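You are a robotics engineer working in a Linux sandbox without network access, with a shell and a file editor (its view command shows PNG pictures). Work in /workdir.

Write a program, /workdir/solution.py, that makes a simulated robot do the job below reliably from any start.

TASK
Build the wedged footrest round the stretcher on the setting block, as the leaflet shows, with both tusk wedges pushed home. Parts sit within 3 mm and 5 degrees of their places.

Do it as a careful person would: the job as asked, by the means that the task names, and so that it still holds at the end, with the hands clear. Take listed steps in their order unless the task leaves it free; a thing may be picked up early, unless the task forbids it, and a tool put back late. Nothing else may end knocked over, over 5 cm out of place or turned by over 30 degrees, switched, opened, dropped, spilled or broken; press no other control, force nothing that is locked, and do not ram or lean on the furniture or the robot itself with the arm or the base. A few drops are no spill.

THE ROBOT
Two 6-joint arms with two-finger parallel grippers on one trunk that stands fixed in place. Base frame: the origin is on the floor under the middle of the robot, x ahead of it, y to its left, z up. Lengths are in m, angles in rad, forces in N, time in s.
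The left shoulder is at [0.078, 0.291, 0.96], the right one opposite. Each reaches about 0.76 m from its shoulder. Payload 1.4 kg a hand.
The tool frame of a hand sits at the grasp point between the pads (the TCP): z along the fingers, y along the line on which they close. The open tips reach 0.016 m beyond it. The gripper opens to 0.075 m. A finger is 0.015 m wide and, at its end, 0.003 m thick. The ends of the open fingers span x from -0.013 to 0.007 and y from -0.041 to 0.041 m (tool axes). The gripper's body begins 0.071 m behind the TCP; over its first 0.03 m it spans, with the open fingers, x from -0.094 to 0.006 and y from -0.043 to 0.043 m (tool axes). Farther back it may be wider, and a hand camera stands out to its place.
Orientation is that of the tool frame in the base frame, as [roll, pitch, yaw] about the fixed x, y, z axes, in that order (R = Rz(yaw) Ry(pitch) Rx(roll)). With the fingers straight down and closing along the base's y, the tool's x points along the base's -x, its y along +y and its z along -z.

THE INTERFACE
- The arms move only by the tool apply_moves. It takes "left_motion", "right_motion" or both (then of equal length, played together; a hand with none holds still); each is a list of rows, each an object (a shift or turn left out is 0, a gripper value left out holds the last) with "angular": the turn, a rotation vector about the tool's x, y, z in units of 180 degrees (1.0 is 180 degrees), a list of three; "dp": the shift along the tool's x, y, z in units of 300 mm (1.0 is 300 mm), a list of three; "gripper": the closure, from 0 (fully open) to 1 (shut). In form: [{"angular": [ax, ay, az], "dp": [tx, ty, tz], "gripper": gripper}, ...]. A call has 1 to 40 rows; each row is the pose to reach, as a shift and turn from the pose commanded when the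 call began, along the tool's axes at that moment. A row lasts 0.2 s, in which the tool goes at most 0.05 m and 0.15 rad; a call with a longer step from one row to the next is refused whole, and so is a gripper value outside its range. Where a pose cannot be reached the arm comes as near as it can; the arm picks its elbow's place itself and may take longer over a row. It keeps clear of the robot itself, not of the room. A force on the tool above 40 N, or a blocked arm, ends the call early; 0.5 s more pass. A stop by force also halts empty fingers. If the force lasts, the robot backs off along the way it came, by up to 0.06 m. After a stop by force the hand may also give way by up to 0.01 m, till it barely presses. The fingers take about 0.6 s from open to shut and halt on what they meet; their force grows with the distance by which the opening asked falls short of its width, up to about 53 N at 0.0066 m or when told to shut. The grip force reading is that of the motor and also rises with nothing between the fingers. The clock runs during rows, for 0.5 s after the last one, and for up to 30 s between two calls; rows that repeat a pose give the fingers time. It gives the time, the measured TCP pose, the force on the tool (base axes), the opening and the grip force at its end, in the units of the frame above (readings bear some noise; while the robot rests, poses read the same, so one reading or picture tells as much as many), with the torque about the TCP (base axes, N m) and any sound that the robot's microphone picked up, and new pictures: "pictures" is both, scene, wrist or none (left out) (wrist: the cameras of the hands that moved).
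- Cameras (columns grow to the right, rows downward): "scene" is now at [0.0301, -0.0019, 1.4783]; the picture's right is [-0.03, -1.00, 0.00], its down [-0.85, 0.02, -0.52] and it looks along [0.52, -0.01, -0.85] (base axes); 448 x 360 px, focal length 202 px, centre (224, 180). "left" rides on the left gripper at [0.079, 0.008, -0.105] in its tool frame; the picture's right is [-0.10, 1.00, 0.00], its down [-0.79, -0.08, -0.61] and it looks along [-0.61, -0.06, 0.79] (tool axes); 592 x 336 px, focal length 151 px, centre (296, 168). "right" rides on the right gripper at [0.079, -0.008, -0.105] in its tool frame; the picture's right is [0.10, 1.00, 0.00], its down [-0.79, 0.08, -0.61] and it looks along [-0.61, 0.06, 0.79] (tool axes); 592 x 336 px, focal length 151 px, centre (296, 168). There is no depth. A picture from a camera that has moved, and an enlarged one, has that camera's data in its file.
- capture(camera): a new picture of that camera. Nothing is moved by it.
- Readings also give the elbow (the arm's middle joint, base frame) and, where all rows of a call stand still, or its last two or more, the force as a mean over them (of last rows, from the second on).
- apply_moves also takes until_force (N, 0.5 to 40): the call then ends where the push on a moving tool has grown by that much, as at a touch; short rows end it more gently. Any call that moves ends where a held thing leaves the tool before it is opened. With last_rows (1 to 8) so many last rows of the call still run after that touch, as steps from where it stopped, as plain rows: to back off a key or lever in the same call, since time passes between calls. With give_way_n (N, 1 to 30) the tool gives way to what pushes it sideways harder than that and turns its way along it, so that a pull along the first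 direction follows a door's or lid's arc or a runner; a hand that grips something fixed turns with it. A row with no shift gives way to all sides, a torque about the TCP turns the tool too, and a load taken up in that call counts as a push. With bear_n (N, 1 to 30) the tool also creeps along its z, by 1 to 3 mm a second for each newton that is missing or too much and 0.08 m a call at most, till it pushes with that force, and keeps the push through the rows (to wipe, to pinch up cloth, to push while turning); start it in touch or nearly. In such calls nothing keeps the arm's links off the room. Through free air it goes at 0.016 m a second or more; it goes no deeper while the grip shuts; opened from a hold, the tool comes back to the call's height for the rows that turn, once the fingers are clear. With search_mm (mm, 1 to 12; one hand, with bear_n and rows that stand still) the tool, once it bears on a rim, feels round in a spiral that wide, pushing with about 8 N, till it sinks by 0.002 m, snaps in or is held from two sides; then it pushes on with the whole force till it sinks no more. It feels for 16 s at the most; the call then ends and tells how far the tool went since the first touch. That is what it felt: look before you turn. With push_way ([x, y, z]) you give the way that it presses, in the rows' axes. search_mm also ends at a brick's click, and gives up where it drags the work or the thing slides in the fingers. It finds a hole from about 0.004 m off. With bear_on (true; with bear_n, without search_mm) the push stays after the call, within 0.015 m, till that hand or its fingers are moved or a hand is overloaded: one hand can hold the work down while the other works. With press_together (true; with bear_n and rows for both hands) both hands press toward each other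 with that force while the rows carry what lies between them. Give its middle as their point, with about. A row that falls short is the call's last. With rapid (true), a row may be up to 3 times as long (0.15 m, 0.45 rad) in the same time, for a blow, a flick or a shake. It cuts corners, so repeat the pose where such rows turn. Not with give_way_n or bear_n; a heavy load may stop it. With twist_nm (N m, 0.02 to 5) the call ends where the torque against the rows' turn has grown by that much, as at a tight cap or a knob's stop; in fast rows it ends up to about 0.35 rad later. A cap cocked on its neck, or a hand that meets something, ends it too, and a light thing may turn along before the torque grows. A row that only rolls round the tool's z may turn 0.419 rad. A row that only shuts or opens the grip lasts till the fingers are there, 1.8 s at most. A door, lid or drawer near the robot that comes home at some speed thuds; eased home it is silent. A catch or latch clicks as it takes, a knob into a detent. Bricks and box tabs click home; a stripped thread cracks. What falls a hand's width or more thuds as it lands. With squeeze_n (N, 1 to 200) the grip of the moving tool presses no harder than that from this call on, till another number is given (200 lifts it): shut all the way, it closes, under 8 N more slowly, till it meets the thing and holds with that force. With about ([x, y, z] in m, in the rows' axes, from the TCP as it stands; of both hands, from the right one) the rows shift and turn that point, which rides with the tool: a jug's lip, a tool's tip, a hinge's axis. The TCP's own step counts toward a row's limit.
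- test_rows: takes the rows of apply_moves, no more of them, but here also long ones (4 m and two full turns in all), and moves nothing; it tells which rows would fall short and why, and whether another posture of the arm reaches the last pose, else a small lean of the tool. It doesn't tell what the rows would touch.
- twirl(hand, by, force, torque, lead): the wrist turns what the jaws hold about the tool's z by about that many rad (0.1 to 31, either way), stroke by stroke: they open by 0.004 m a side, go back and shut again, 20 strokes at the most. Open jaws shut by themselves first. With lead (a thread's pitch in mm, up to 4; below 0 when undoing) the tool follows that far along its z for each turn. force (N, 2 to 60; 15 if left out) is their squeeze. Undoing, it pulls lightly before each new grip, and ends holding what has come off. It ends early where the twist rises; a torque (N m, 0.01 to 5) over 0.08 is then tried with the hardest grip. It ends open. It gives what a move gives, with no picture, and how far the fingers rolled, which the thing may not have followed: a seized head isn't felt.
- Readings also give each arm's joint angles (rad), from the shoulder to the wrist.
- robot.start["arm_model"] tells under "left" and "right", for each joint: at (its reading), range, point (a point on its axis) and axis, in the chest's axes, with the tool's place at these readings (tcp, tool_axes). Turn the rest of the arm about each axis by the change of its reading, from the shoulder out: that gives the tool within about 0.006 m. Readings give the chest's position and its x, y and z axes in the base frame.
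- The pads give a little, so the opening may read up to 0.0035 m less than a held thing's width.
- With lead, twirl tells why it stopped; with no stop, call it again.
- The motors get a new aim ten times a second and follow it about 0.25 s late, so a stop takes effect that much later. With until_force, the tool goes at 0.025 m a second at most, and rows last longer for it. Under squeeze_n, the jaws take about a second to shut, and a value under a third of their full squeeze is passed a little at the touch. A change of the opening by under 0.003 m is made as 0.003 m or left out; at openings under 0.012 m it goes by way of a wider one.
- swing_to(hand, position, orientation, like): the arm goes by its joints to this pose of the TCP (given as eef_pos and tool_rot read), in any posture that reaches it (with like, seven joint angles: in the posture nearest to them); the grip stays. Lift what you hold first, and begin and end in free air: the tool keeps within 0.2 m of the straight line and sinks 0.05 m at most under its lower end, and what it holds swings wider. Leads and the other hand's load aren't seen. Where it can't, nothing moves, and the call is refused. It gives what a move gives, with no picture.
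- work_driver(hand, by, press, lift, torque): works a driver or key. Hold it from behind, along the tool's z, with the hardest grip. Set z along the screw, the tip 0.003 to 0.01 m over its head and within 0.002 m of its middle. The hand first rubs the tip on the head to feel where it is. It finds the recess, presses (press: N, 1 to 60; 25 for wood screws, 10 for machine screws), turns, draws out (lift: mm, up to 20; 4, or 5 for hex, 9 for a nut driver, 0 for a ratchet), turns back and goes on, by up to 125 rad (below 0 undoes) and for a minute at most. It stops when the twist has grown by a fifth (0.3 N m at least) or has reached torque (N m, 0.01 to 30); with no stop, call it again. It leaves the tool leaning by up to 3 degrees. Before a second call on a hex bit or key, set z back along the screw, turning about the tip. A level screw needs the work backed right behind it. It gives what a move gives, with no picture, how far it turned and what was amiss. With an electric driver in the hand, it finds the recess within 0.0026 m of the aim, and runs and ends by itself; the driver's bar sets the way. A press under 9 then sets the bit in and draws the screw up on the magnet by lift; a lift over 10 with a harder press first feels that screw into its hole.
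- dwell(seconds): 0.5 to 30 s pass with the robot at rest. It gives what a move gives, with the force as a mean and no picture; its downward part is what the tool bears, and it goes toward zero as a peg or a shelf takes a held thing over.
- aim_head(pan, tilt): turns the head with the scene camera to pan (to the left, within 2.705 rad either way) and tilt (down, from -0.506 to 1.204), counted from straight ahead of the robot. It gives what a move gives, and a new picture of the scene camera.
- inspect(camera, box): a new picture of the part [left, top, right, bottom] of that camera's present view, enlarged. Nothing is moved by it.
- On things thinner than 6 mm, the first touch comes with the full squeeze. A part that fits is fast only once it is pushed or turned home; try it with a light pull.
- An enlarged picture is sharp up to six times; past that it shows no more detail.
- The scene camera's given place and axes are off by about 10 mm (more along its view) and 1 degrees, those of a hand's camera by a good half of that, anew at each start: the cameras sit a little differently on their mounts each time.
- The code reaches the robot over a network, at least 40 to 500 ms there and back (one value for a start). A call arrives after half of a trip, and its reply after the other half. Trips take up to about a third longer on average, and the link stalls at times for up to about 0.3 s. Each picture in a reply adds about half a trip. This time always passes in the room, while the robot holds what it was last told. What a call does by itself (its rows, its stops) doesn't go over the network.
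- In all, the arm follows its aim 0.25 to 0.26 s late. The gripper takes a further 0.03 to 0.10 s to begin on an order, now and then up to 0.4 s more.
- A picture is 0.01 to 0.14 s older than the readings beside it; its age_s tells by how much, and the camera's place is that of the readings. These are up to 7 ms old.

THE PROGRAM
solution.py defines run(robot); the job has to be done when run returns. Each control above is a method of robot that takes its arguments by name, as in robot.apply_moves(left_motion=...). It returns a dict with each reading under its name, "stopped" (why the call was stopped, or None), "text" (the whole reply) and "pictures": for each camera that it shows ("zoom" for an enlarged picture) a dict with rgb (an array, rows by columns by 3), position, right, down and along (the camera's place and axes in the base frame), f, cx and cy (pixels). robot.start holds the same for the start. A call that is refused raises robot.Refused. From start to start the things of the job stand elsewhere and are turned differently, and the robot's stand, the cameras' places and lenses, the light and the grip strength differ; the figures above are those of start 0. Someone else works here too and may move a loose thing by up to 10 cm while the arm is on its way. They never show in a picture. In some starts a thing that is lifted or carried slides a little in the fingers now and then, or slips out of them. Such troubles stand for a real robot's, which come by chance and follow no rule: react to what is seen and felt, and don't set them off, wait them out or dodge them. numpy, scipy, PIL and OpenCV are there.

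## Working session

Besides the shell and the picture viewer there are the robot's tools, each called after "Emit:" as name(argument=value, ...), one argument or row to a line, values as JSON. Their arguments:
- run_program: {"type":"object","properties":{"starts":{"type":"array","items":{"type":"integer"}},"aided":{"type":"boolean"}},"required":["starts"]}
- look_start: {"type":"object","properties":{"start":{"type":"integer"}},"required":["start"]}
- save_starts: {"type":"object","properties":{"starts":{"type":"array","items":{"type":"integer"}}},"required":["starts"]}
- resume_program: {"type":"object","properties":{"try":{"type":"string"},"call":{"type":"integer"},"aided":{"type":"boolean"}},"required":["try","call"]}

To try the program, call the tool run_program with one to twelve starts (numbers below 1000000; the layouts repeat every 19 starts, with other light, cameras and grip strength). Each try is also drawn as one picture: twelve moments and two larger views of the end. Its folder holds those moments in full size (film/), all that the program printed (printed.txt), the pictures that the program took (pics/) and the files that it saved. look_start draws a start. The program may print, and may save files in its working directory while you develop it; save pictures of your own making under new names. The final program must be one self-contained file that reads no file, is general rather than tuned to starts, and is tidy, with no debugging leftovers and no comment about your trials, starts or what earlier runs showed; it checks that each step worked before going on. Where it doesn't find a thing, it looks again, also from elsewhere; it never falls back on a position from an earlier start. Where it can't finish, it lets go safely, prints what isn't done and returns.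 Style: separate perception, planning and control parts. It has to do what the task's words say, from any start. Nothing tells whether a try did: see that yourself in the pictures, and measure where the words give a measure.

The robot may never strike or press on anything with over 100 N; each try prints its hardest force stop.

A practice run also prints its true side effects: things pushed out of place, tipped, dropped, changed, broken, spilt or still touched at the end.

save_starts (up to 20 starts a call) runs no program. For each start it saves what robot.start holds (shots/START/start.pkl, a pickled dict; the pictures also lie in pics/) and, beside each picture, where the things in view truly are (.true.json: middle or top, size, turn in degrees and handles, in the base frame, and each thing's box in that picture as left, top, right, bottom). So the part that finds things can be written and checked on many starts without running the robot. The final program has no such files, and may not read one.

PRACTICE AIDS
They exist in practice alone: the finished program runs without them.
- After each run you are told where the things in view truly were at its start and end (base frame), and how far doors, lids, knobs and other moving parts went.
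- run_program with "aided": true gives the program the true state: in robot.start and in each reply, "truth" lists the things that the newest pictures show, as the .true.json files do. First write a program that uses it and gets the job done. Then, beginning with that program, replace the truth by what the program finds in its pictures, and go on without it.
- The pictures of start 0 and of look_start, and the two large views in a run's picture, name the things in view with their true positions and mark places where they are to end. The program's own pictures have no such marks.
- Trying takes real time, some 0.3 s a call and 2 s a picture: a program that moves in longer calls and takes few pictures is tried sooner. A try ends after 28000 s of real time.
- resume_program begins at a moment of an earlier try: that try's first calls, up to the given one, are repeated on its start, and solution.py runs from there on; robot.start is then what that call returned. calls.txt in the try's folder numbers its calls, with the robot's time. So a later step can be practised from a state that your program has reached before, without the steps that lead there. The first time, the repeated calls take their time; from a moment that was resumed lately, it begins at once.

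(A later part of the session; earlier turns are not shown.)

```bash
cd /workdir && cat dev/order.txt && wc -l src/*.py && ls dev && cat src/a_math.py src/b_shape.py src/c_parts.py src/c_hand.py
```

```text
a_math b_shape c_parts c_hand d_fit e_survey k_kin l_arm m_eyes p_plan r_skill s_job
   96 src/a_math.py
   90 src/b_shape.py
   23 src/c_hand.py
   92 src/c_parts.py
   37 src/c_parts0.py
  283 src/d_fit.py
   89 src/k_kin.py
  224 src/l_arm.py
   99 src/m_eyes.py
  187 src/p_plan.py
  207 src/r_skill.py
   65 src/s_job.py
 1492 total
aid.py
base0.py
build.py
dbg.py
e1.py
e2.py
e3.py
e4.py
e5.py
g.pkl
grid.py
help0.py
kin0.py
lib.py
order.txt
poses.pkl
rec.py
rect.py
shp.py
t1.py
t10.py
t11.py
t12.py
t13.py
t14.py
t15.py
t16.py
t17.py
t18.py
t19.py
t2.py
t20.py
t3.py
t4.py
t5.py
t6.py
t7.py
t8.py
t9.py
vt.py
x1.py
"""Builds the wedged footrest round the stretcher on the setting block.

The file has four parts: geometry, perception (shapes fitted to picture edges), control (the
soft arms) and planning (grasps, ways and the steps of the leaflet).
"""
import itertools

import cv2
import numpy as np
from scipy.spatial import ConvexHull
from scipy.spatial.transform import Rotation

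# ======================================================================================
# Geometry
# ======================================================================================

MM = 1e-3
DEG = np.pi / 180
X, Y, Z = np.eye(3)


def rotation(vector):
    return cv2.Rodrigues(np.asarray(vector, float))[0]


def rotation_vector(matrix):
    skew = np.array([matrix[2, 1] - matrix[1, 2], matrix[0, 2] - matrix[2, 0], matrix[1, 0] - matrix[0, 1]]) / 2
    sine, cosine = np.linalg.norm(skew), (np.trace(matrix) - 1) / 2
    if cosine > -0.9:
        return skew * (np.arctan2(sine, cosine) / sine if sine > 1e-12 else 1.0)
    return cv2.Rodrigues(np.array(matrix))[0].ravel()


def pose(position=(0, 0, 0), turn=np.eye(3)):
    result = np.eye(4)
    result[:3, :3], result[:3, 3] = turn, position
    return result


def inverse(frame):
    return pose(-frame[:3, :3].T @ frame[:3, 3], frame[:3, :3].T)


def apply(frame, points):
    """The points as seen from outside the frame, or from outside each of an array of frames."""
    if frame.ndim == 2:
        return np.asarray(points, float) @ frame[:3, :3].T + frame[:3, 3]
    return points @ np.swapaxes(frame[..., :3, :3], -1, -2) + frame[..., None, :3, 3]


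def shifted(frame, shift):
    return pose(frame[:3, 3] + shift, frame[:3, :3])


def stepped(frame, step):
    """The frame shifted by step[:3] and turned about its own origin by step[3:], in outer axes."""
    return pose(frame[:3, 3] + step[:3], rotation(step[3:]) @ frame[:3, :3])


def difference(frame, start):
    """The step that leads from start to frame."""
    return np.r_[frame[:3, 3] - start[:3, 3], rotation_vector(frame[:3, :3] @ start[:3, :3].T)]


def turned_about(frame, point, vector):
    turn = rotation(vector)
    return pose(point + turn @ (frame[:3, 3] - point), turn @ frame[:3, :3])


def between(start, end, count):
    """Poses on the straight way from start to end, the start left out."""
    step = difference(end, start)
    return [stepped(start, step * share) for share in np.arange(1, count + 1) / count]


def upright(position, yaw):
    return pose(position, rotation(yaw * Z))


def unit(vector):
    vector = np.asarray(vector, float)
    return vector / np.maximum(np.linalg.norm(vector, axis=-1, keepdims=True), 1e-12)


def squared(matrix):
    """The rotation nearest to a matrix of rounded numbers."""
    left, _, right = np.linalg.svd(matrix)
    return left @ right


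def yaw_of(frame):
    return np.arctan2(frame[1, 0], frame[0, 0])


def wrapped(angle, period=2 * np.pi):
    return (angle + period / 2) % period - period / 2


# ======================================================================================
# Perception: the shapes of things
# ======================================================================================

CREASE, OUTLINE_ONLY, RIM = 0, 1, 2


class Shape:
    """Points along a thing's edges with the two faces that meet there, and convex solids that fill it.

    Measures are given in mm and kept in m.
    """

    SPACING = 0.7 * MM

    def __init__(self, grain=8):
        self.samples = np.zeros((0, 13))
        self.solids = []
        self.skin = np.zeros((0, 3))
        self.grain = grain * MM

    def add_edge(self, start, end, normal, other_normal, kind=CREASE):
        start, end = np.asarray(start, float) * MM, np.asarray(end, float) * MM
        count = max(1, round(np.linalg.norm(end - start) / self.SPACING))
        points = start + np.outer((np.arange(count) + 0.5) / count, end - start)
        common = np.r_[unit(end - start), unit(normal), unit(other_normal), kind]
        self.samples = np.vstack([self.samples, np.hstack([points, np.tile(common, (count, 1))])])

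    def add_solid(self, corners):
        corners = np.asarray(corners, float) * MM
        hull = ConvexHull(corners)
        self.solids.append(np.unique(hull.equations.round(7), axis=0))
        points = [corners[hull.vertices]]
        for triangle in corners[hull.simplices]:
            count = int(2 * np.ptp(triangle, axis=0).max() / self.grain) + 1
            shares = np.array([(a, b, count - a - b) for a in range(count + 1) for b in range(count + 1 - a)])
            points.append(shares @ triangle / count)
        points = np.vstack(points)
        spaced = np.unique(np.round(points / self.grain), axis=0, return_index=True)[1]
        self.skin = np.vstack([self.skin, points[np.union1d(spaced, np.arange(len(hull.vertices)))]])
        self.low, self.high = self.skin.min(axis=0), self.skin.max(axis=0)
        return self

    def add_box(self, xs, ys, zs):
        return self.add_solid(list(itertools.product(xs, ys, zs)))

    def add_plate(self, outline, axes, half, hole=False, faces=(1, -1)):
        """The edges of a counter-clockwise outline in axes[0] and axes[1], drawn out along axes[2]."""
        first, second, across = axes
        points = np.array(outline) @ [first, second]
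        ends = np.roll(points, -1, axis=0)
        walls = unit(np.cross(ends - points, np.cross(first, second))) * (-1 if hole else 1)
        for index, (start, end, wall) in enumerate(zip(points, ends, walls)):
            for side in faces:
                lift = side * half * across
                self.add_edge(start + lift, end + lift, side * across, wall, RIM if hole else CREASE)
            before = walls[index - 1]
            if not hole and before @ wall < 0.9 and before @ (end - start) < 0:
                self.add_edge(start - half * across, start + half * across, before, wall)

    def add_convex(self, corners, smooth=0.9):
        """A convex piece; where its faces meet at a flat angle the edge shows only as an outline."""
        corners = np.asarray(corners, float)
        hull = ConvexHull(corners)
        for face, (triangle, neighbours) in enumerate(zip(hull.simplices, hull.neighbors)):
            for corner, neighbour in enumerate(neighbours):
                normal, other = hull.equations[face, :3], hull.equations[neighbour, :3]
                if neighbour > face and normal @ other < 0.99999:
                    start, end = corners[np.delete(triangle, corner)]
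                    self.add_edge(start, end, normal, other, OUTLINE_ONLY if normal @ other > smooth else CREASE)
        return self.add_solid(corners)

    def box_corners(self):
        return np.array(list(itertools.product(*zip(self.low, self.high))))


def circle(centre, radius, count=24):
    angles = np.arange(count) * 2 * np.pi / count
    return np.array(centre) + radius * np.c_[np.cos(angles), np.sin(angles)]


def rectangle(xs, ys):
    return [(min(xs), min(ys)), (max(xs), min(ys)), (max(xs), max(ys)), (min(xs), max(ys))]


def mirrored(half):
    """A whole outline from its right half, given from the bottom upward."""
    return half + [(-u, v) for u, v in reversed(half) if u != 0]


TABLE = 0.74


class Kind:
    """A sort of part: its shape, the turns after which it looks the same, and how the fingers take it.

    They close along the axis across, on the given width, from a gap to either side, with their pads
    at one of the holds. It goes into its seat from above, by the given rise.
    """

    def __init__(self, name, shape, weight, across, width, holds=(), rise=0, turns=2, flips=False, gap=7):
        self.name, self.shape, self.weight, self.across, self.turns = name, shape, weight, across, turns
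        self.width, self.holds, self.rise, self.gap = width * MM, np.array(holds) * MM, rise * MM, gap * MM
        self.opening = self.width + 2 * self.gap
        self.symmetries = np.array([pose(turn=rotation(2 * np.pi * step / turns * Z) @ rotation(flip * np.pi * X))
                                    for flip in range(1 + flips) for step in range(turns)])


def leg_shape():
    shape = Shape()
    radius = (38 ** 2 + 26 ** 2) / (2 * 26)
    arch = [(radius * np.sin(angle), -34 - radius + radius * np.cos(angle))
            for angle in np.linspace(0, np.arcsin(38 / radius), 9)]
    notch = [(60.5, 60), (59, 58.5), (59, 44), (46, 44), (46, 58.5), (44.5, 60)]
    shape.add_plate(mirrored(arch + [(68, -60), (68, 60)] + notch), (Y, Z, X), 10)
    shape.add_plate(rectangle((-21, 21), (-11, 9)), (Y, Z, X), 10, hole=True)
    for side in (1, -1):
        shape.add_plate(circle((0, side * 35), 5.8), (X, Y, Z), 60, hole=True, faces=(1,))
        for ys, zs in (((38.5, 68), (-60, 44)), ((59.5, 68), (44, 60)), ((21.5, 39), (-40, 44))):
            shape.add_box((-10, 10), side * np.array(ys), zs)
    return shape.add_box((-10, 10), (-45.5, 45.5), (9.5, 60)).add_box((-10, 10), (-39, 39), (-33, -11.5))


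def stretcher_shape():
    shape = Shape()
    tenon = [(90, -28), (90, -20), (134, -20), (142, -19), (142, 19), (134, 20), (90, 20), (90, 28)]
    shape.add_plate(mirrored(tenon), (X, Y, Z), 9)
    for side in (1, -1):
        shape.add_plate(rectangle((side * 108, side * 123), (-7, 7)), (X, Y, Z), 9, hole=True, faces=(1,))
    shape.add_box((-90, 90), (-28, 28), (-9, 9)).add_box((-142, 142), (-19.5, 19.5), (-9, 9))
    return shape


def rail_shape():
    shape = Shape()
    notch = [(87.5, -16), (89, -14.5), (89, 0), (111, 0), (111, -14.5), (112.5, -16)]
    shape.add_plate(mirrored(notch + [(130, -16), (130, 16)]), (X, Z, Y), 6)
    for xs, zs in (((-130, 130), (0, 16)), ((-88, 88), (-16, 0)), ((112, 130), (-16, 0)), ((-130, -112), (-16, 0))):
        shape.add_box(xs, (-6, 6), zs)
    return shape


def board_shape(length, width, holes=()):
    shape = Shape()
    shape.add_plate(rectangle((-length / 2, length / 2), (-width / 2, width / 2)), (X, Y, Z), 9)
    for hole in holes:
        shape.add_plate(circle((hole, 0), 5.8), (X, Y, Z), 9, hole=True)
    return shape.add_box((-length / 2, length / 2), (-width / 2, width / 2), (-9, 9))


def wedge_shape():
    """Its straight face, which belongs against the leg, looks along -x."""
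    return Shape(grain=5).add_convex([(x, y, z) for x, z in ((-8, 32), (8, 32), (-8, -32), (1, -32)) for y in (-6, 6)])


def peg_shape():
    rings = ((3.8, -20), (5, -18.8), (5, 18.8), (3.8, 20))
    return Shape(grain=5).add_convex([(x, y, z) for radius, z in rings for x, y in circle((0, 0), radius, 16)], 0.6)


STRETCHER = Kind("stretcher", stretcher_shape(), 1.2, Y, 56, [(0, 0, 6)])
LEG = Kind("leg", leg_shape(), 1.4, X, 20, [(0, y, 38) for y in (0, -12, 12, -24, 24)])
RAIL = Kind("rail", rail_shape(), 0.45, Y, 12, [(x, 0, 2) for x in (0, -20, 20, -40, 40, -60, 60)], rise=32)
TREAD = Kind("tread", board_shape(280, 58, (-100, 100)), 1.4, Y, 58, [(x, 0, 3) for x in (0, -20, 20, -40, 40, -60, 60)],
             rise=18, flips=True, gap=5)
HOLDER = Kind("peg holder", board_shape(270, 48), 1.3, Y, 48, [(x, 0, 3) for x in (0, -44, 44, -88, 88)])
WEDGE = Kind("wedge", wedge_shape(), 0.06, Y, 12, [(x, 0, 24) for x in (0, 2, 4)], rise=37, turns=1, gap=6)
PEG = Kind("peg", peg_shape(), 0.02, Y, 10, [(0, 0, 14)], rise=22, turns=24, flips=True, gap=6)
BLOCK = Shape().add_box((-46, 46), (-36, 36), (-59, -4))

PEGS_IN_HOLDER = [pose((x * MM, 0, 17 * MM)) for x in (-66, -22, 22, 66)]
WEDGES_IN_HOLDER = [[upright((x * MM + 2.8 * MM * np.cos(yaw), 0, 28 * MM), yaw) for yaw in (0, np.pi)]
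                    for x in (-111.5, 111.5)]


def place_of(kind, end=0, side=0):
    """Where a part belongs, in the stretcher's axes: at which end, and to which side."""
    along, across, up = {LEG: (100, 0, 1), WEDGE: (118, 0, 4), RAIL: (0, 52.5, 45),
                         PEG: (100, 35, 59), TREAD: (0, 35, 70)}[kind]
    return upright(np.array([end * along, side * across, up]) * MM, np.pi if end < 0 else 0)


def finger_shape(side):
    """A finger in the tool's axes, its pad at y = 0; its outline serves to find how the camera sits."""
    shape, flip = Shape(grain=6), np.array([1, side, 1])
    shape.add_edge(flip * (6.8, 2.0, 11), flip * (7.45, 5.6, -11), X, X)
    shape.add_edge(flip * (8.1, 6.2, -16), flip * (8.5, 18.65, -46), X, X)
    shape.add_edge(flip * (-8.0, -0.15, 14), flip * (-38, 1.05, -20), -side * Y, -side * Y)
    shape.add_edge(flip * (5.8, 0, 15.2), flip * (-4.5, 0, 15.7), -side * Y, -side * Y)
    waist = [(7.4, 1, -14), (7.4, 5.8, -14), (-33, 1, -14), (-33, 5.8, -14)]
    shape.add_solid(flip * np.array([(6, 0.2, 16), (-5.5, 0.2, 16), (6, 2, 16), (-5.5, 2, 16), *waist]))
    shape.grain = 10 * MM
    shape.add_solid(flip * np.array([*waist, (8.5, 3, -54), (8.5, 22, -54), (-72, 3, -54), (-72, 22, -54)]))
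    return shape.add_box((-94, 9), (0, side * 25), (-54, -71))


FINGERS = {side: finger_shape(side) for side in (1, -1)}
PALM = Shape(grain=14).add_box((-94, 8), (-48, 48), (-101, -60)).add_box((-74, -14), (-30, 30), (-101, -200))
CAMERA = Shape(grain=12).add_box((-14, 14), (-14, 14), (-24, 3))
UPPER_ARM = Shape(grain=30).add_box((-42, 42), (-42, 42), (-20, 300))
FOREARM = Shape(grain=25).add_box((-45, 45), (-35, 35), (0, 280))
WRIST = Shape(grain=20).add_box((-50, 50), (-38, 38), (-30, 108))
TRUNK = Shape(grain=100).add_box((-100, 70), (-240, 240), (700, 1550))
```

```bash
cd /workdir && cat src/d_fit.py src/k_kin.py
```

```text
# ======================================================================================
# Perception: fitting shapes to the edges in pictures
# ======================================================================================

class Frame:
    """A pose that may ride on another frame and may carry a shape."""

    def __init__(self, local, shape=None, parent=None, name=""):
        self.local, self.shape, self.parent, self.name = np.array(local, float), shape, parent, name

    @property
    def world(self):
        return self.local if self.parent is None else self.parent.world @ self.local

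    def attach(self, parent):
        """Ride on another frame from now on, staying where it is."""
        world = self.world
        self.parent, self.local = parent, world if parent is None else inverse(parent.world) @ world

    def rides_on(self, other):
        return self is other or (self.parent is not None and self.parent.rides_on(other))


class Part(Frame):
    def __init__(self, kind, local, parent=None):
        super().__init__(local, kind.shape, parent, kind.name)
        self.kind = kind


def spread(shift, turn, axes=np.eye(3), about=(0, 0, 0)):
    """A frame's uncertainty, as columns of steps: mm along and degrees about the given axes."""
    shifts, turns = axes * np.broadcast_to(shift, 3) * MM, axes * np.broadcast_to(turn, 3) * DEG
    columns = np.block([[shifts, np.cross(about, turns.T).T], [np.zeros((3, 3)), turns]])
    return columns[:, np.abs(columns).sum(axis=0) > 0]


def hidden_by(thing, eye, points, margin=-0.4 * MM):
    """Which of the points the thing's solids hide from the eye."""
    back = inverse(thing.world)
    eye, points = apply(back, eye), apply(back, points)
    hidden = np.zeros(len(points), bool)
    low, high = np.minimum(points.min(axis=0), eye), np.maximum(points.max(axis=0), eye)
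    if np.any((low > thing.shape.high + 2 * MM) | (high < thing.shape.low - 2 * MM)):
        return hidden
    for planes in thing.shape.solids:
        at_eye = planes[:, :3] @ eye + planes[:, 3] - margin
        slope = points @ planes[:, :3].T + planes[:, 3] - margin - at_eye
        crossing = -at_eye / np.where(np.abs(slope) < 1e-12, 1e-12, slope)
        enters = np.where(slope < 0, crossing, 0).max(axis=1)
        leaves = np.where(slope >= 0, crossing, 1).min(axis=1)
        hidden |= np.maximum(enters, 0) < np.minimum(leaves, 1)
    return hidden


def camera_pose(picture):
    return pose(picture["position"], squared(np.array([picture["right"], picture["down"], picture["along"]]).T))


class View:
    """A picture with the frame of the camera that took it."""

    BINS = 8

    def __init__(self, picture, camera, screens=()):
        self.rgb = np.ascontiguousarray(picture["rgb"][..., :3], np.uint8)
        self.focal, self.centre = picture["f"], np.array([picture["cx"], picture["cy"]]) - 0.5
        self.camera, self.screens = camera, list(screens)
        self.size = np.array(self.rgb.shape[1::-1])
        self.tone = cv2.GaussianBlur(np.log(self.rgb.astype(np.float32) + 25), (0, 0), 0.7)
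        self.edge_maps = {}

    def project(self, points):
        seen = apply(inverse(self.camera.world), points)
        depth = seen[..., 2]
        return self.centre + self.focal * seen[..., :2] / np.maximum(depth, 1e-3)[..., None], depth

    def contains(self, pixels, depth, border=3):
        return (depth > 0.02) & np.all((pixels > border) & (pixels < self.size - 1 - border), axis=-1)

    def sample(self, image, pixels):
        pixels = np.asarray(pixels, np.float32)
        return cv2.remap(image, pixels[..., 0], pixels[..., 1], cv2.INTER_LINEAR, borderMode=cv2.BORDER_REPLICATE)

    def edge_map(self, reach):
        """For each direction, how near each pixel lies to a sharp edge that runs that way."""
        if reach not in self.edge_maps:
            along_u, along_v = (cv2.Sobel(self.tone, -1, *order, scale=1 / 8) for order in ((1, 0), (0, 1)))
            uu, vv, uv = (along_u ** 2).sum(2), (along_v ** 2).sum(2), (along_u * along_v).sum(2)
            strength = np.sqrt(uu + vv)
            strength = strength ** 2 / (strength ** 2 + 0.06 ** 2)
            norm = np.hypot(uu - vv, 2 * uv) + 1e-9
            maps = []
            for angle in np.arange(self.BINS) * 2 * np.pi / self.BINS:
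                match = (np.cos(angle) * (uu - vv) + np.sin(angle) * 2 * uv) / norm
                sharp = (strength * np.maximum(match, 0) ** 4).astype(np.float32)
                wide = cv2.dilate(sharp, np.ones((2 * (reach // 2) + 1,) * 2, np.uint8))
                maps.append(cv2.GaussianBlur(wide, (0, 0), max(0.6, reach / 2)))
            self.edge_maps[reach] = np.array(maps)
        return self.edge_maps[reach]

    def edges_of(self, thing, others, pitch):
        """The thing's edge points that show here, about pitch pixels apart, as rows of Shape.samples."""
        world, eye = thing.world, self.camera.world[:3, 3]
        samples = thing.shape.samples
        sight = unit(apply(inverse(world), eye) - samples[:, :3])
        facing = np.c_[(sight * samples[:, 6:9]).sum(1), (sight * samples[:, 9:12]).sum(1)]
        shown = np.where(samples[:, 12] == OUTLINE_ONLY, facing.prod(axis=1) < 0, facing.max(axis=1) > 0.06)
        shown &= (samples[:, 12] != RIM) | (facing[:, 0] > 0.15)
        samples = samples[shown]
        points = apply(world, samples[:, :3])
        pixels, depth = self.project(points)
        ahead, _ = self.project(points + samples[:, 3:6] @ world[:3, :3].T * Shape.SPACING)
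        length = np.linalg.norm(ahead - pixels, axis=1) * self.contains(pixels, depth)
        length *= np.where(samples[:, 12] == RIM, 2, 1)
        count = np.floor(np.cumsum(length) / pitch)
        chosen = np.diff(count, prepend=0) > 0
        samples, points = samples[chosen], points[chosen]
        for other in [*others, *self.screens]:
            if len(points) and other.shape is not None:
                margin = 1.0 * MM if other in self.screens and other is not thing else -0.4 * MM
                clear = ~hidden_by(other, eye, points, margin)
                samples, points = samples[clear], points[clear]
        return samples


class Edges:
    """Some edge points of one thing in one view, and the picture's edges found near them."""

    def __init__(self, view, thing, samples):
        self.view, self.thing, self.samples = view, thing, samples
        self.locate()

    def locate(self):
        world = self.thing.world
        self.points = apply(world, self.samples[:, :3])
        self.pixels, self.depth = self.view.project(self.points)
        camera = self.view.camera.world[:3, :3]
        ratio = (self.pixels - self.view.centre) / self.view.focal
        scale = self.view.focal / np.maximum(self.depth, 0.01)
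        self.gain = (camera.T[None, :2] - ratio[:, :, None] * camera[:, 2]) * scale[:, None, None]
        along = unit(np.einsum("nij,nj->ni", self.gain, self.samples[:, 3:6] @ world[:3, :3].T))
        self.across = np.c_[-along[:, 1], along[:, 0]]

    def jacobian(self, unknowns):
        """How the pixels move with each unknown."""
        blocks = []
        for frame, columns in unknowns.items():
            sign = int(self.thing.rides_on(frame)) - int(self.view.camera.rides_on(frame))
            if not sign:
                blocks.append(np.zeros((len(self.points), 2, columns.shape[1])))
                continue
            axes = np.eye(3) if frame.parent is None else frame.parent.world[:3, :3]
            lever = np.cross((self.points - frame.world[:3, 3])[:, None], self.gain)
            blocks.append(sign * (self.gain @ axes @ columns[:3] + lever @ axes @ columns[3:]))
        return np.concatenate(blocks, axis=2)

    def scores(self, unknowns, steps, reach, thinning):
        """How near the points come to edges of their own direction, after each of the steps."""
        gain = self.jacobian(unknowns)[::thinning].astype(np.float32)
        pixels = self.pixels[::thinning, :, None] + gain @ steps.T.astype(np.float32) + 0.5
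        u, v = (np.clip(pixels[:, axis], 0, self.view.size[axis] - 1).astype(int) for axis in (0, 1))
        angle = np.arctan2(self.across[::thinning, 1], self.across[::thinning, 0])
        bins = np.round(angle / np.pi * View.BINS).astype(int) % View.BINS
        return self.view.edge_map(reach)[bins[:, None], v, u]

    def search(self, reach, count=3):
        """Find the strongest steps in tone across each edge point, within reach pixels."""
        offsets = np.arange(-reach - 2, reach + 3)
        line = self.pixels[:, None] + offsets[:, None] * self.across[:, None]
        along = np.c_[self.across[:, 1], -self.across[:, 0]][:, None]
        tone = sum(self.view.sample(self.view.tone, line + side * along) for side in (-1.5, 0, 1.5)) / 3
        slope = (tone[:, 2:] - tone[:, :-2]) / 2
        strength = np.linalg.norm(slope, axis=2)
        inward = np.einsum("nij,nj->ni", self.gain, self.samples[:, 9:12] @ self.thing.world[:3, :3].T)
        darker = slope.sum(axis=2) * np.sign((inward * self.across).sum(axis=1))[:, None] < 0
        strength *= np.where((self.samples[:, 12:] == RIM) & ~darker, 0.3, 1)
        before, middle, after = strength[:, :-2], strength[:, 1:-1], strength[:, 2:]
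        peaks = np.where((middle >= before) & (middle > after), middle, 0)
        best = np.argsort(-peaks, axis=1)[:, :count]
        pick = lambda table: np.take_along_axis(table, best, axis=1)
        fine = 0.5 * (pick(after) - pick(before)) / np.maximum(2 * pick(middle) - pick(before) - pick(after), 1e-6)
        self.found = best - reach + np.clip(fine, -0.5, 0.5) + (self.pixels * self.across).sum(axis=1)[:, None]
        self.trust = pick(peaks) ** 2 / (pick(peaks) ** 2 + 0.04 ** 2)
        self.normal = self.across

    def misses(self, width):
        """For each point: how far off the matching edge lies, and the weight of that match."""
        gaps = self.found - (self.pixels * self.normal).sum(axis=1)[:, None]
        weights = self.trust * np.exp(-0.5 * (gaps / width) ** 2)
        total = weights.sum(axis=1)
        return (weights * gaps).sum(axis=1) / (total + 1e-9), total / (total + 0.25)


class Fit:
    """Moves the unknown frames, each within its spread, until the things' edges lie on the pictures' edges."""

    PIXEL_NOISE = 1.5
    REACHES = (32, 24, 16, 12, 9, 6, 4, 3, 2)

    def __init__(self, views, things, unknowns, others=(), pitch=6):
        self.views, self.things, self.unknowns, self.pitch = views, list(things), unknowns, pitch
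        self.others = self.things + [other for other in others if other not in self.things]
        self.starts = {frame: frame.local.copy() for frame in unknowns}
        self.state = np.zeros(sum(columns.shape[1] for columns in unknowns.values()))
        self.covariance = np.eye(len(self.state))
        self.edges = []

    def part_of(self, frame):
        first = 0
        for other, columns in self.unknowns.items():
            if other is frame:
                return slice(first, first + columns.shape[1])
            first += columns.shape[1]

    def set(self, state):
        self.state = state
        for frame, columns in self.unknowns.items():
            frame.local = stepped(self.starts[frame], columns @ state[self.part_of(frame)])

    def undo(self):
        self.set(np.zeros_like(self.state))

    def gather(self, pitch, things):
        pairs = ((view, thing, view.edges_of(thing, self.others, pitch)) for view in self.views for thing in things)
        self.edges = [Edges(*pair) for pair in pairs if len(pair[2])]
        return bool(self.edges)

    def explore(self, frames, count=1500):
        """A wide search for these frames: draw many poses, keep those that meet most edges, and narrow down."""
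        random, indices = np.random.default_rng(0), np.arange(len(self.state))
        active = np.concatenate([indices[self.part_of(frame)] for frame in frames])
        unknowns = {frame: self.unknowns[frame] for frame in frames}
        things = [thing for thing in self.things if any(thing.rides_on(frame) != view.camera.rides_on(frame)
                                                        for frame in frames for view in self.views)]
        if not self.gather(self.pitch * 1.5, things):
            return self
        wander = np.median(np.concatenate([np.linalg.norm(edges.jacobian(unknowns), axis=(1, 2))
                                           for edges in self.edges]))
        scatter = 1.2 * np.eye(len(active))
        for reach in (reach for reach in self.REACHES if reach < 1.3 * wander):
            thinning = max(1, sum(len(edges.samples) for edges in self.edges) // 350)
            steps = random.standard_normal((count, len(active))) @ scatter.T
            steps[0] = 0
            scores = np.vstack([edges.scores(unknowns, steps, reach, thinning) for edges in self.edges])
            score = scores.mean(axis=0) - 0.004 * ((self.state[active] + steps) ** 2).sum(axis=1)
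            best = steps[np.argsort(-score)[:count // 50]]
            scatter = np.linalg.cholesky(1.5 * np.atleast_2d(np.cov(best.T)) + 0.02 * scatter @ scatter.T)
            self.set(self.state + np.eye(len(indices))[:, active] @ best[:3].mean(axis=0))
            if not self.gather(self.pitch * 1.5, things):
                break
        return self

    def refine(self, reaches=(8, 4, 3)):
        for reach in reaches:
            if not self.gather(self.pitch, self.things):
                break
            for edges in self.edges:
                edges.search(reach)
            for width in np.geomspace(reach / 2, max(0.9, reach / 5), 4):
                normal, pull = np.eye(len(self.state)), -self.state
                for edges in self.edges:
                    gain = np.einsum("ni,nik->nk", edges.normal, edges.jacobian(self.unknowns))
                    gaps, weights = edges.misses(width)
                    weighted = gain.T * weights / max(self.PIXEL_NOISE, width) ** 2
                    normal, pull = normal + weighted @ gain, pull + weighted @ gaps
                self.covariance = np.linalg.inv(normal)
                self.set(self.state + self.covariance @ pull)
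                for edges in self.edges:
                    edges.locate()
        return self

    def support(self, thing=None):
        """The share of edge points that lie on a picture's edge, and how many points there are."""
        weights = [edges.misses(1.2)[1] for edges in self.edges if thing in (None, edges.thing)]
        weights = np.concatenate(weights) if weights else np.zeros(0)
        return (float(np.mean(weights > 0.45)) if len(weights) else 0.0), len(weights)

    def doubt(self, frame):
        """The standard deviations of the frame's shift (m) and turn (rad) that are left."""
        columns, part = self.unknowns[frame], self.part_of(frame)
        return np.sqrt(np.diag(columns @ self.covariance[part, part] @ columns.T))


# ======================================================================================
# Control: the arms' kinematics
# ======================================================================================

def axis_turns(axis, angles):
    """Turns about the x, y or z axis (0, 1, 2), as 4 by 4 poses, for an array of angles."""
    angles = np.asarray(angles, float)
    first, second = (axis + 1) % 3, (axis + 2) % 3
    result = np.tile(np.eye(4), angles.shape + (1, 1))
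    result[..., first, first] = result[..., second, second] = np.cos(angles)
    result[..., second, first], result[..., first, second] = np.sin(angles), -np.sin(angles)
    return result


class Chain:
    """One arm: it swings about the vertical, bends three times in that plane, then leans and rolls the hand."""

    AXES = (2, 1, 1, 1, 0, 2)
    READINGS = [0, 1, 3, 4, 5, 6]

    def __init__(self, start, side):
        model = start["arm_model"][side]
        points, axes = (np.array(model[key])[self.READINGS] for key in ("point", "axis"))
        tool = pose(model["tcp"], squared(np.array(model["tool_axes"]).T))
        wrist = points[5] + axes[5] * ((points[4] - points[5]) @ axes[5])
        foot = np.r_[points[0, :2], points[1, 2]]
        chest = pose(start["chest position"], squared(np.array(start["chest axes"]).T))
        self.base = chest @ pose(foot)
        lengths = np.linalg.norm(np.diff([foot, *points[1:4], wrist], axis=0), axis=1)
        self.links = [pose(lengths[0] * X), *(pose(length * Z) for length in lengths[1:]), np.eye(4),
                      pose(-apply(inverse(tool), wrist))]
        self.lengths = lengths
        self.ranges = np.tile([-np.inf, np.inf], (6, 1))
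        self.start_tool = chest @ tool
        angles, _ = self.solve(self.start_tool)
        own_axes = self.joint_axes(angles)[1] @ chest[:3, :3]
        self.signs = np.sign((own_axes * axes).sum(axis=1))
        self.zeros = angles - self.signs * np.array(model["at"])[self.READINGS]
        self.ranges = np.sort(self.zeros[:, None] + self.signs[:, None] * np.array(model["range"])[self.READINGS])

    def frames(self, angles):
        """The frames at the six joints and of the tool, for one set of angles or an array of them."""
        angles, frame, result = np.asarray(angles, float), self.base, []
        for joint, (axis, link) in enumerate(zip(self.AXES, self.links)):
            result.append(frame @ axis_turns(axis, angles[..., joint]))
            frame = result[-1] @ link
        return np.stack(result + [frame], axis=-3)

    def tool(self, angles):
        return self.frames(angles)[..., 6, :, :]

    def joint_axes(self, angles):
        frames = self.frames(angles)
        axes = np.stack([frames[..., joint, :3, axis] for joint, axis in enumerate(self.AXES)], axis=-2)
        return frames[..., :6, :3, 3], axes, frames[..., 6, :, :]

    def jacobian(self, angles):
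        points, axes, tool = self.joint_axes(angles)
        return np.vstack([np.cross(axes, tool[:3, 3] - points).T, axes.T])

    def room(self, angles):
        """How far (rad) the angles are from the nearest limit or from a straight elbow."""
        limits = np.minimum(angles - self.ranges[:, 0], self.ranges[:, 1] - angles).min(axis=-1)
        return np.minimum(limits, angles[..., 2] / 2)

    def solve(self, tools):
        """The angles for these tool poses, and their room; below 0 is out of reach."""
        hand = inverse(self.base) @ tools @ inverse(self.links[5])
        wrist, along = hand[..., :3, 3], hand[..., :3, 2]
        offset, upper, fore, last = self.lengths
        swing = np.arctan2(wrist[..., 1], wrist[..., 0])
        outward = along[..., 0] * np.cos(swing) + along[..., 1] * np.sin(swing)
        sideways = along[..., 1] * np.cos(swing) - along[..., 0] * np.sin(swing)
        pitch = np.arctan2(outward, along[..., 2]) % (2 * np.pi)
        out = np.hypot(wrist[..., 0], wrist[..., 1]) - offset - last * np.sin(pitch)
        up = wrist[..., 2] - last * np.cos(pitch)
        cosine = (out ** 2 + up ** 2 - upper ** 2 - fore ** 2) / (2 * upper * fore)
        elbow = np.arccos(np.clip(cosine, -1, 1))
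        shoulder = np.arctan2(out, up) - np.arctan2(fore * np.sin(elbow), upper + fore * np.cos(elbow))
        lean = -np.arcsin(np.clip(sideways, -1, 1))
        rest = np.swapaxes(axis_turns(2, swing) @ axis_turns(1, pitch) @ axis_turns(0, lean), -1, -2) @ hand
        roll = np.arctan2(rest[..., 1, 0], rest[..., 0, 0])
        angles = np.stack([swing, shoulder, elbow, pitch - shoulder - elbow, lean, roll], axis=-1)
        return angles, np.where(cosine > 1, 1 - cosine, self.room(angles))

    def from_reading(self, reading):
        return self.zeros + self.signs * np.array(reading)[self.READINGS]
```

```bash
cd /workdir && cat src/l_arm.py src/m_eyes.py
```

```text
# ======================================================================================
# Control: the soft arms
# ======================================================================================

FULL_OPENING = 75 * MM
POINTING_DOWN = np.diag([-1.0, 1.0, -1.0])
FREE, LEVEL, HELD = np.ones(6), np.array([1, 1, 0, 1, 1, 1]), np.zeros(6)


def hand_turn(yaw, tilt):
    """Fingers down and closing across the yaw; a positive tilt lowers the camera's side of the hand."""
    return rotation(yaw * Z) @ rotation(-tilt * Y) @ POINTING_DOWN


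class Trouble(Exception):
    """A step did not go as planned."""


class Arm:
    """An arm's readings, its command, and where its hand truly is.

    The readings are off in a way that the pictures reveal bit by bit. The state that describes it holds
    six joint offsets, a shift and a lean of the arm's foot, and a shift and a turn of the tool.
    """

    STATE_MEAN = np.r_[np.zeros(6), 7 * MM, 0, -2 * MM, np.zeros(8)]
    STATE_SPREAD = np.r_[np.array([1.0, 1.2, 1.2, 2.0, 1.6, 3.5]) * DEG, np.array([9, 8, 4]) * MM,
                         np.array([0.3, 0.5]) * DEG, np.array([1.5, 1.0, 2.0]) * MM, np.full(3, 0.4 * DEG)]
    SAG = np.array([0, 1.1, 0.5, 3.3, 7.5, 0]) * DEG
    STIFFNESS = np.array([80, 80, 80, 14, 12, 12])
    HAND_MIDDLE = np.array([-0.035, 0, -0.09, 1])

    def __init__(self, start, side):
        self.side, self.sign = side, 1 if side == "left" else -1
        self.chain = Chain(start, side)
        self.state, self.covariance = self.STATE_MEAN.copy(), np.diag(self.STATE_SPREAD ** 2)
        self.given_mount = inverse(self.chain.start_tool) @ camera_pose(start["pictures"][side])
        self.hand = Frame(np.eye(4), PALM)
        self.camera = Frame(self.given_mount, CAMERA, self.hand)
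        self.fingers = {sign: Frame(np.eye(4), shape, self.hand) for sign, shape in FINGERS.items()}
        self.links = [Frame(np.eye(4), shape) for shape in (UPPER_ARM, FOREARM, WRIST)]
        self.rest, self.rest_place, self.lag = np.zeros(6), np.zeros(3), np.zeros(6)
        self.held = None
        self.read(start)
        self.command, self.anchored = self.reading, False

    def read(self, reply):
        turn = Rotation.from_euler("xyz", reply[self.side + "_tool_rot"]).as_matrix()
        self.opening = reply[self.side + "_grip_width"]
        self.force = np.array(reply[self.side + "_wrist_force"])
        self.sense(pose(reply[self.side + "_eef_pos"], turn))

    def sense(self, reading):
        self.reading, self.angles = reading, self.chain.solve(reading)[0]
        frames = self.frames(self.angles)
        if np.linalg.norm(frames[6, :3, 3] - self.rest_place) > 0.08:
            self.rest = np.zeros(6)
        self.hand.local = stepped(frames[6], self.rest)
        for link, frame in zip(self.links, frames[1:]):
            link.local = frame
        for sign, finger in self.fingers.items():
            finger.local = pose(sign * self.opening / 2 * Y)

    def grip_parts(self):
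        return [self.hand, *self.fingers.values()]

    def all_parts(self):
        return [*self.grip_parts(), self.camera, *self.links]

    def sag(self, angles):
        points, axes, tool = self.chain.joint_axes(angles)
        return -self.SAG * np.cross(axes, (tool @ self.HAND_MIDDLE)[..., None, :3] - points)[..., 2]

    def errors(self, state):
        """What the state does to the arm's foot and to its tool."""
        foot = turned_about(np.eye(4), self.chain.base[:3, 3], np.r_[state[9:11], 0])
        return shifted(foot, state[6:9]), stepped(np.eye(4), state[11:])

    def frames(self, angles, state=None):
        """Where the joints and the tool truly are when the angles are read so."""
        state = self.state if state is None else state
        foot, tool = self.errors(state)
        frames = foot @ self.chain.frames(angles + state[:6] + self.sag(angles))
        frames[..., 6, :, :] = frames[..., 6, :, :] @ tool
        return frames

    def angles_for(self, tools):
        """The angles to be read when the tool truly is at these poses, and their room."""
        foot, tool = self.errors(self.state)
        true_angles, room = self.chain.solve(inverse(foot) @ tools @ inverse(tool))
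        angles = true_angles - self.state[:6]
        for _ in range(2):
            angles = true_angles - self.state[:6] - self.sag(angles)
        return angles, np.minimum(self.chain.room(angles), np.where(room < 0, room, 1))

    def expect(self, slack):
        """Put the hand where the state says; returns its spread and how that ties in with the state."""
        self.hand.local, self.rest = self.frames(self.angles)[6], np.zeros(6)
        gain = np.array([difference(self.frames(self.angles, self.state + 1e-4 * way)[6], self.hand.local)
                         for way in np.eye(len(self.state))]).T / 1e-4
        play = slack * spread(0.7, 0.16, about=-0.08 * self.hand.local[:3, 2])
        columns = np.linalg.cholesky(gain @ self.covariance @ gain.T + play @ play.T)
        return columns, np.linalg.solve(columns, gain @ self.covariance).T

    def learn(self, fit, ties):
        """Take over what a fit found out about the hand's place."""
        part, seen = fit.part_of(self.hand), self.hand.local
        if ties is not None:
            self.state = self.state + ties @ fit.state[part]
            self.covariance = self.covariance - ties @ (np.eye(6) - fit.covariance[part, part]) @ ties.T
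            self.covariance += np.diag((0.015 * self.STATE_SPREAD) ** 2)
        self.rest, self.rest_place = difference(seen, self.frames(self.angles)[6]), seen[:3, 3]

    def aim(self, tool, force=np.zeros(3)):
        """The command that brings the tool truly to this pose, while what it holds pushes with the force."""
        angles, room = self.angles_for(stepped(tool, -self.rest))
        if room < 0:
            raise Trouble(f"the {self.side} arm does not reach that far")
        lever = tool[:3, :3] @ (self.held.local[:3, 3] if self.held else 16 * MM * Z)
        force = force + (self.held.kind.weight * Z if self.held else 0)
        angles = angles + self.chain.jacobian(angles).T @ np.r_[force, np.cross(lever, force)] / self.STIFFNESS
        return self.within_reach(stepped(self.chain.tool(angles), self.lag))

    def within_reach(self, command):
        angles = self.chain.solve(command)[0]
        low, high = self.chain.ranges.T
        return self.chain.tool(np.clip(angles, np.maximum(low + 0.02, [-9, -9, 0.1, -9, -9, -9]), high - 0.02))

    def miss(self, tool):
        """How far sideways the fingertips, or the lower corners of what they hold, are from their aim."""
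        points = apply(self.held.local, self.held.shape.box_corners()[::2]) if self.held else np.array([16 * MM * Z])
        return np.linalg.norm((apply(tool, points) - apply(self.hand.world, points))[:, :2], axis=1).max()


class Rig:
    """The link to the robot. Poses handed to it are true ones unless they are called commands."""

    ROWS = 40

    def __init__(self, robot):
        self.robot = robot
        self.arms = [Arm(robot.start, side) for side in ("left", "right")]

    def other(self, arm):
        return self.arms[arm is self.arms[0]]

    def call(self, name, **arguments):
        try:
            reply = getattr(self.robot, name)(**arguments)
        except self.robot.Refused as refusal:
            raise Trouble(f"{name} was refused: {refusal}") from refusal
        if "left_eef_pos" in reply:
            for arm in self.arms:
                arm.read(reply)
        return reply

    def anchor(self, arm):
        """Make the command known exactly, by giving it once as a whole pose."""
        arm.command = arm.within_reach(arm.command)
        like = np.zeros(7)
        like[Chain.READINGS] = (arm.chain.solve(arm.command)[0] - arm.chain.zeros) * arm.chain.signs
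        self.call("swing_to", hand=arm.side, position=arm.command[:3, 3].tolist(), like=like.tolist(),
                  orientation=Rotation.from_matrix(arm.command[:3, :3]).as_euler("xyz").tolist())
        arm.anchored = True

    def play(self, commands, opening=None, **options):
        """Run the arms through their lists of commands, one to a row."""
        count = max(map(len, commands.values()))
        for first in range(0, count, self.ROWS):
            motions = {}
            for arm, way in commands.items():
                way = (list(way) + [way[-1]] * count)[first:min(first + self.ROWS, count)]
                steps = inverse(arm.command) @ np.array(way)
                motions[arm.side + "_motion"] = [
                    {"dp": (step[:3, 3] / 0.3).tolist(), "angular": (rotation_vector(step[:3, :3]) / np.pi).tolist(),
                     **({} if opening is None else {"gripper": float(np.clip(1 - opening / FULL_OPENING, 0, 1))})}
                    for step in steps]
            reply = self.call("apply_moves", **motions, **options)
            short = "out of reach" in reply["text"]
            for arm, way in commands.items():
                arm.command = way[min(first + self.ROWS, len(way)) - 1]
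                if reply["stopped"] or short:
                    arm.command, arm.anchored = arm.reading, False
            if reply["stopped"] or short:
                raise Trouble(reply["stopped"] or "the arm fell short of its aim")

    def set_opening(self, arms, opening):
        self.play({arm: [arm.command] * 2 for arm in arms}, opening)

    def glide(self, commands, stride, rests=1, opening=None):
        """Straight to the commands, by stride (m) a row at most."""
        steps = [difference(command, arm.command) for arm, command in commands.items()]
        count = int(max(max(np.linalg.norm(step[:3]) / stride, np.linalg.norm(step[3:]) / min(0.12, 6 * stride))
                        for step in steps)) + 1
        self.play({arm: between(arm.command, command, count) + [command] * rests
                   for arm, command in commands.items()}, opening)

    def move(self, tools, stride=8 * MM, free=FREE, forces=None):
        """Straight to the tool poses. Along the free axes, what an arm falls short is made up for next time."""
        self.glide({arm: arm.aim(tool, *([forces[arm]] if forces else [])) for arm, tool in tools.items()}, stride)
        limit = np.r_[np.full(3, 15 * MM), np.full(3, 3 * DEG)]
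        for arm, tool in tools.items():
            arm.lag = np.clip(arm.lag + 0.6 * free * difference(tool, arm.hand.world), -limit, limit)

    def travel(self, routes, opening=None):
        """Through lists of joint angles, starting and ending gently."""
        commands = {}
        for arm, route in routes.items():
            if not arm.anchored:
                self.anchor(arm)
            corners = [arm.chain.solve(arm.command)[0], *route]
            fine = np.vstack([np.linspace(start, end, 30) for start, end in zip(corners, corners[1:])])
            tools = arm.chain.tool(fine)
            steps = np.array([difference(end, start) for start, end in zip(tools, tools[1:])])
            pace = np.maximum(np.linalg.norm(steps[:, :3], axis=1) / 0.044, np.linalg.norm(steps[:, 3:], axis=1) / 0.135)
            rows = np.r_[0, np.cumsum(pace + 1e-6)] * (1.0 if arm.held is None else 1.4)
            count = int(rows[-1]) + 3
            speeds = np.minimum(np.minimum(np.arange(count), np.arange(count)[::-1]) + 1, 3)
            marks = np.cumsum(speeds) / speeds.sum() * rows[-1]
            commands[arm] = list(arm.chain.tool(np.array([np.interp(marks, rows, joint) for joint in fine.T]).T))
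            arm.lag = np.zeros(6)
        self.play(commands, opening)


# ======================================================================================
# Perception: looking at the bench
# ======================================================================================

class Bench:
    """The things on the table, as far as they are known."""

    def __init__(self):
        self.parts, self.fixtures = [], []

    def all(self, kind):
        return [part for part in self.parts if part.kind is kind]

    @property
    def stretcher(self):
        return self.all(STRETCHER)[0]

    def loose(self, kind):
        return [part for part in self.all(kind) if not part.rides_on(self.stretcher)]

    def things(self):
        return self.parts + self.fixtures


class Eyes:
    """Takes pictures and corrects, by them, where the hands and the parts are thought to be."""

    def __init__(self, rig, bench):
        self.rig, self.bench = rig, bench
        self.samples = rig.robot.start["pictures"]
        self.head = Frame(camera_pose(self.samples["scene"]))

    def enlarge(self, name, centre, zoom):
        """A picture of the named camera, enlarged round a pixel of its whole view."""
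        whole = np.array(self.samples[name]["rgb"].shape[1::-1])
        size = np.round(whole / np.clip(zoom, 1, 6))
        corner = np.round(np.clip(np.array(centre) - size / 2, 0, whole - size))
        box = [int(value) for value in (*corner, *(corner + size))]
        return self.rig.call("inspect", camera=name, box=box)["pictures"]["zoom"]

    def view_of(self, arm, points, border=12):
        """A view that holds the points, through the arm's camera or, with no arm, the scene camera."""
        name, camera = ("scene", self.head) if arm is None else (arm.side, arm.camera)
        whole = View(self.samples[name], camera)
        pixels = np.clip(whole.project(points)[0], 0, whole.size)
        zoom = (whole.size / (np.ptp(pixels, axis=0) + 2 * border)).min()
        picture = self.enlarge(name, (pixels.min(axis=0) + pixels.max(axis=0)) / 2, zoom)
        screens = [frame for other in self.rig.arms
                   for frame in (other.grip_parts() if other is arm else other.all_parts())]
        return View(picture, camera, screens)

    def calibrate(self, arm):
        """Find how the hand's camera sits, from the open and the nearly shut fingers."""
        fingers, unknown = list(arm.fingers.values()), {arm.camera: spread(6, 0.6)}
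        wide = View(self.enlarge(arm.side, (296, 200), 2), arm.camera)
        Fit([wide], fingers, unknown).explore([arm.camera]).refine()

    def spread_of(self, part, loose=1.0):
        """How far the part may be from where it is thought to be."""
        if part.kind is STRETCHER:
            return spread((1.5 * loose, 1, 0), (0, 0, 0.5), part.world[:3, :3])
        if part.parent is None:
            return loose * spread((1.5, 1.5, 0), (0, 0, 0.7 * (part.kind is not PEG)))
        if isinstance(part.parent, Part):
            return loose * spread(0.6, (1.5, 1.5, 0) if part.kind is PEG else 1.5 if part.kind is WEDGE else 0.4)
        shifts, turns = (0.8 * loose, 0.3, 0.8 * loose), (0.6, 1.0 * loose, 0.4 * (part.kind is not PEG))
        return spread(shifts, turns, about=-part.local[:3, 3])

    def look(self, arm, focus, close=(), doubts=None, slack=1.0, scene=False):
        """Look through the arm's camera at the focus points, then closer at each set of close points.

        doubts tells for some parts how many times looser than usual their places are.
        """
        doubts = doubts or {}
        columns, ties = arm.expect(slack)
        unsure = np.linalg.norm(columns[:3]) > 4 * MM
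        views = [self.view_of(arm, focus, 300 if unsure else 25)]
        if scene:
            views.append(self.view_of(None, focus, 6))
        parts = [part for part in self.bench.parts
                 if part in doubts or any(len(view.edges_of(part, [], 20)) > 2 for view in views)]
        unknowns = {arm.hand: columns, **{part: self.spread_of(part, doubts.get(part, 1)) for part in parts}}
        if scene:
            unknowns[self.head] = spread(2, 0.1)
        fit = Fit(views, parts, unknowns, self.bench.things())
        fit.explore([arm.hand] + [part for part in doubts if part.parent is None])
        for part in doubts:
            if part.parent is not None:
                fit.explore([part])
        fit.refine()
        if close:
            views += [self.view_of(arm, points) for points in close]
            fit.refine()
        if scene:
            self.head.local = fit.starts[self.head]
        arm.learn(fit, ties if slack <= 1 and fit.support()[0] > 0.6 else None)
        return fit
```

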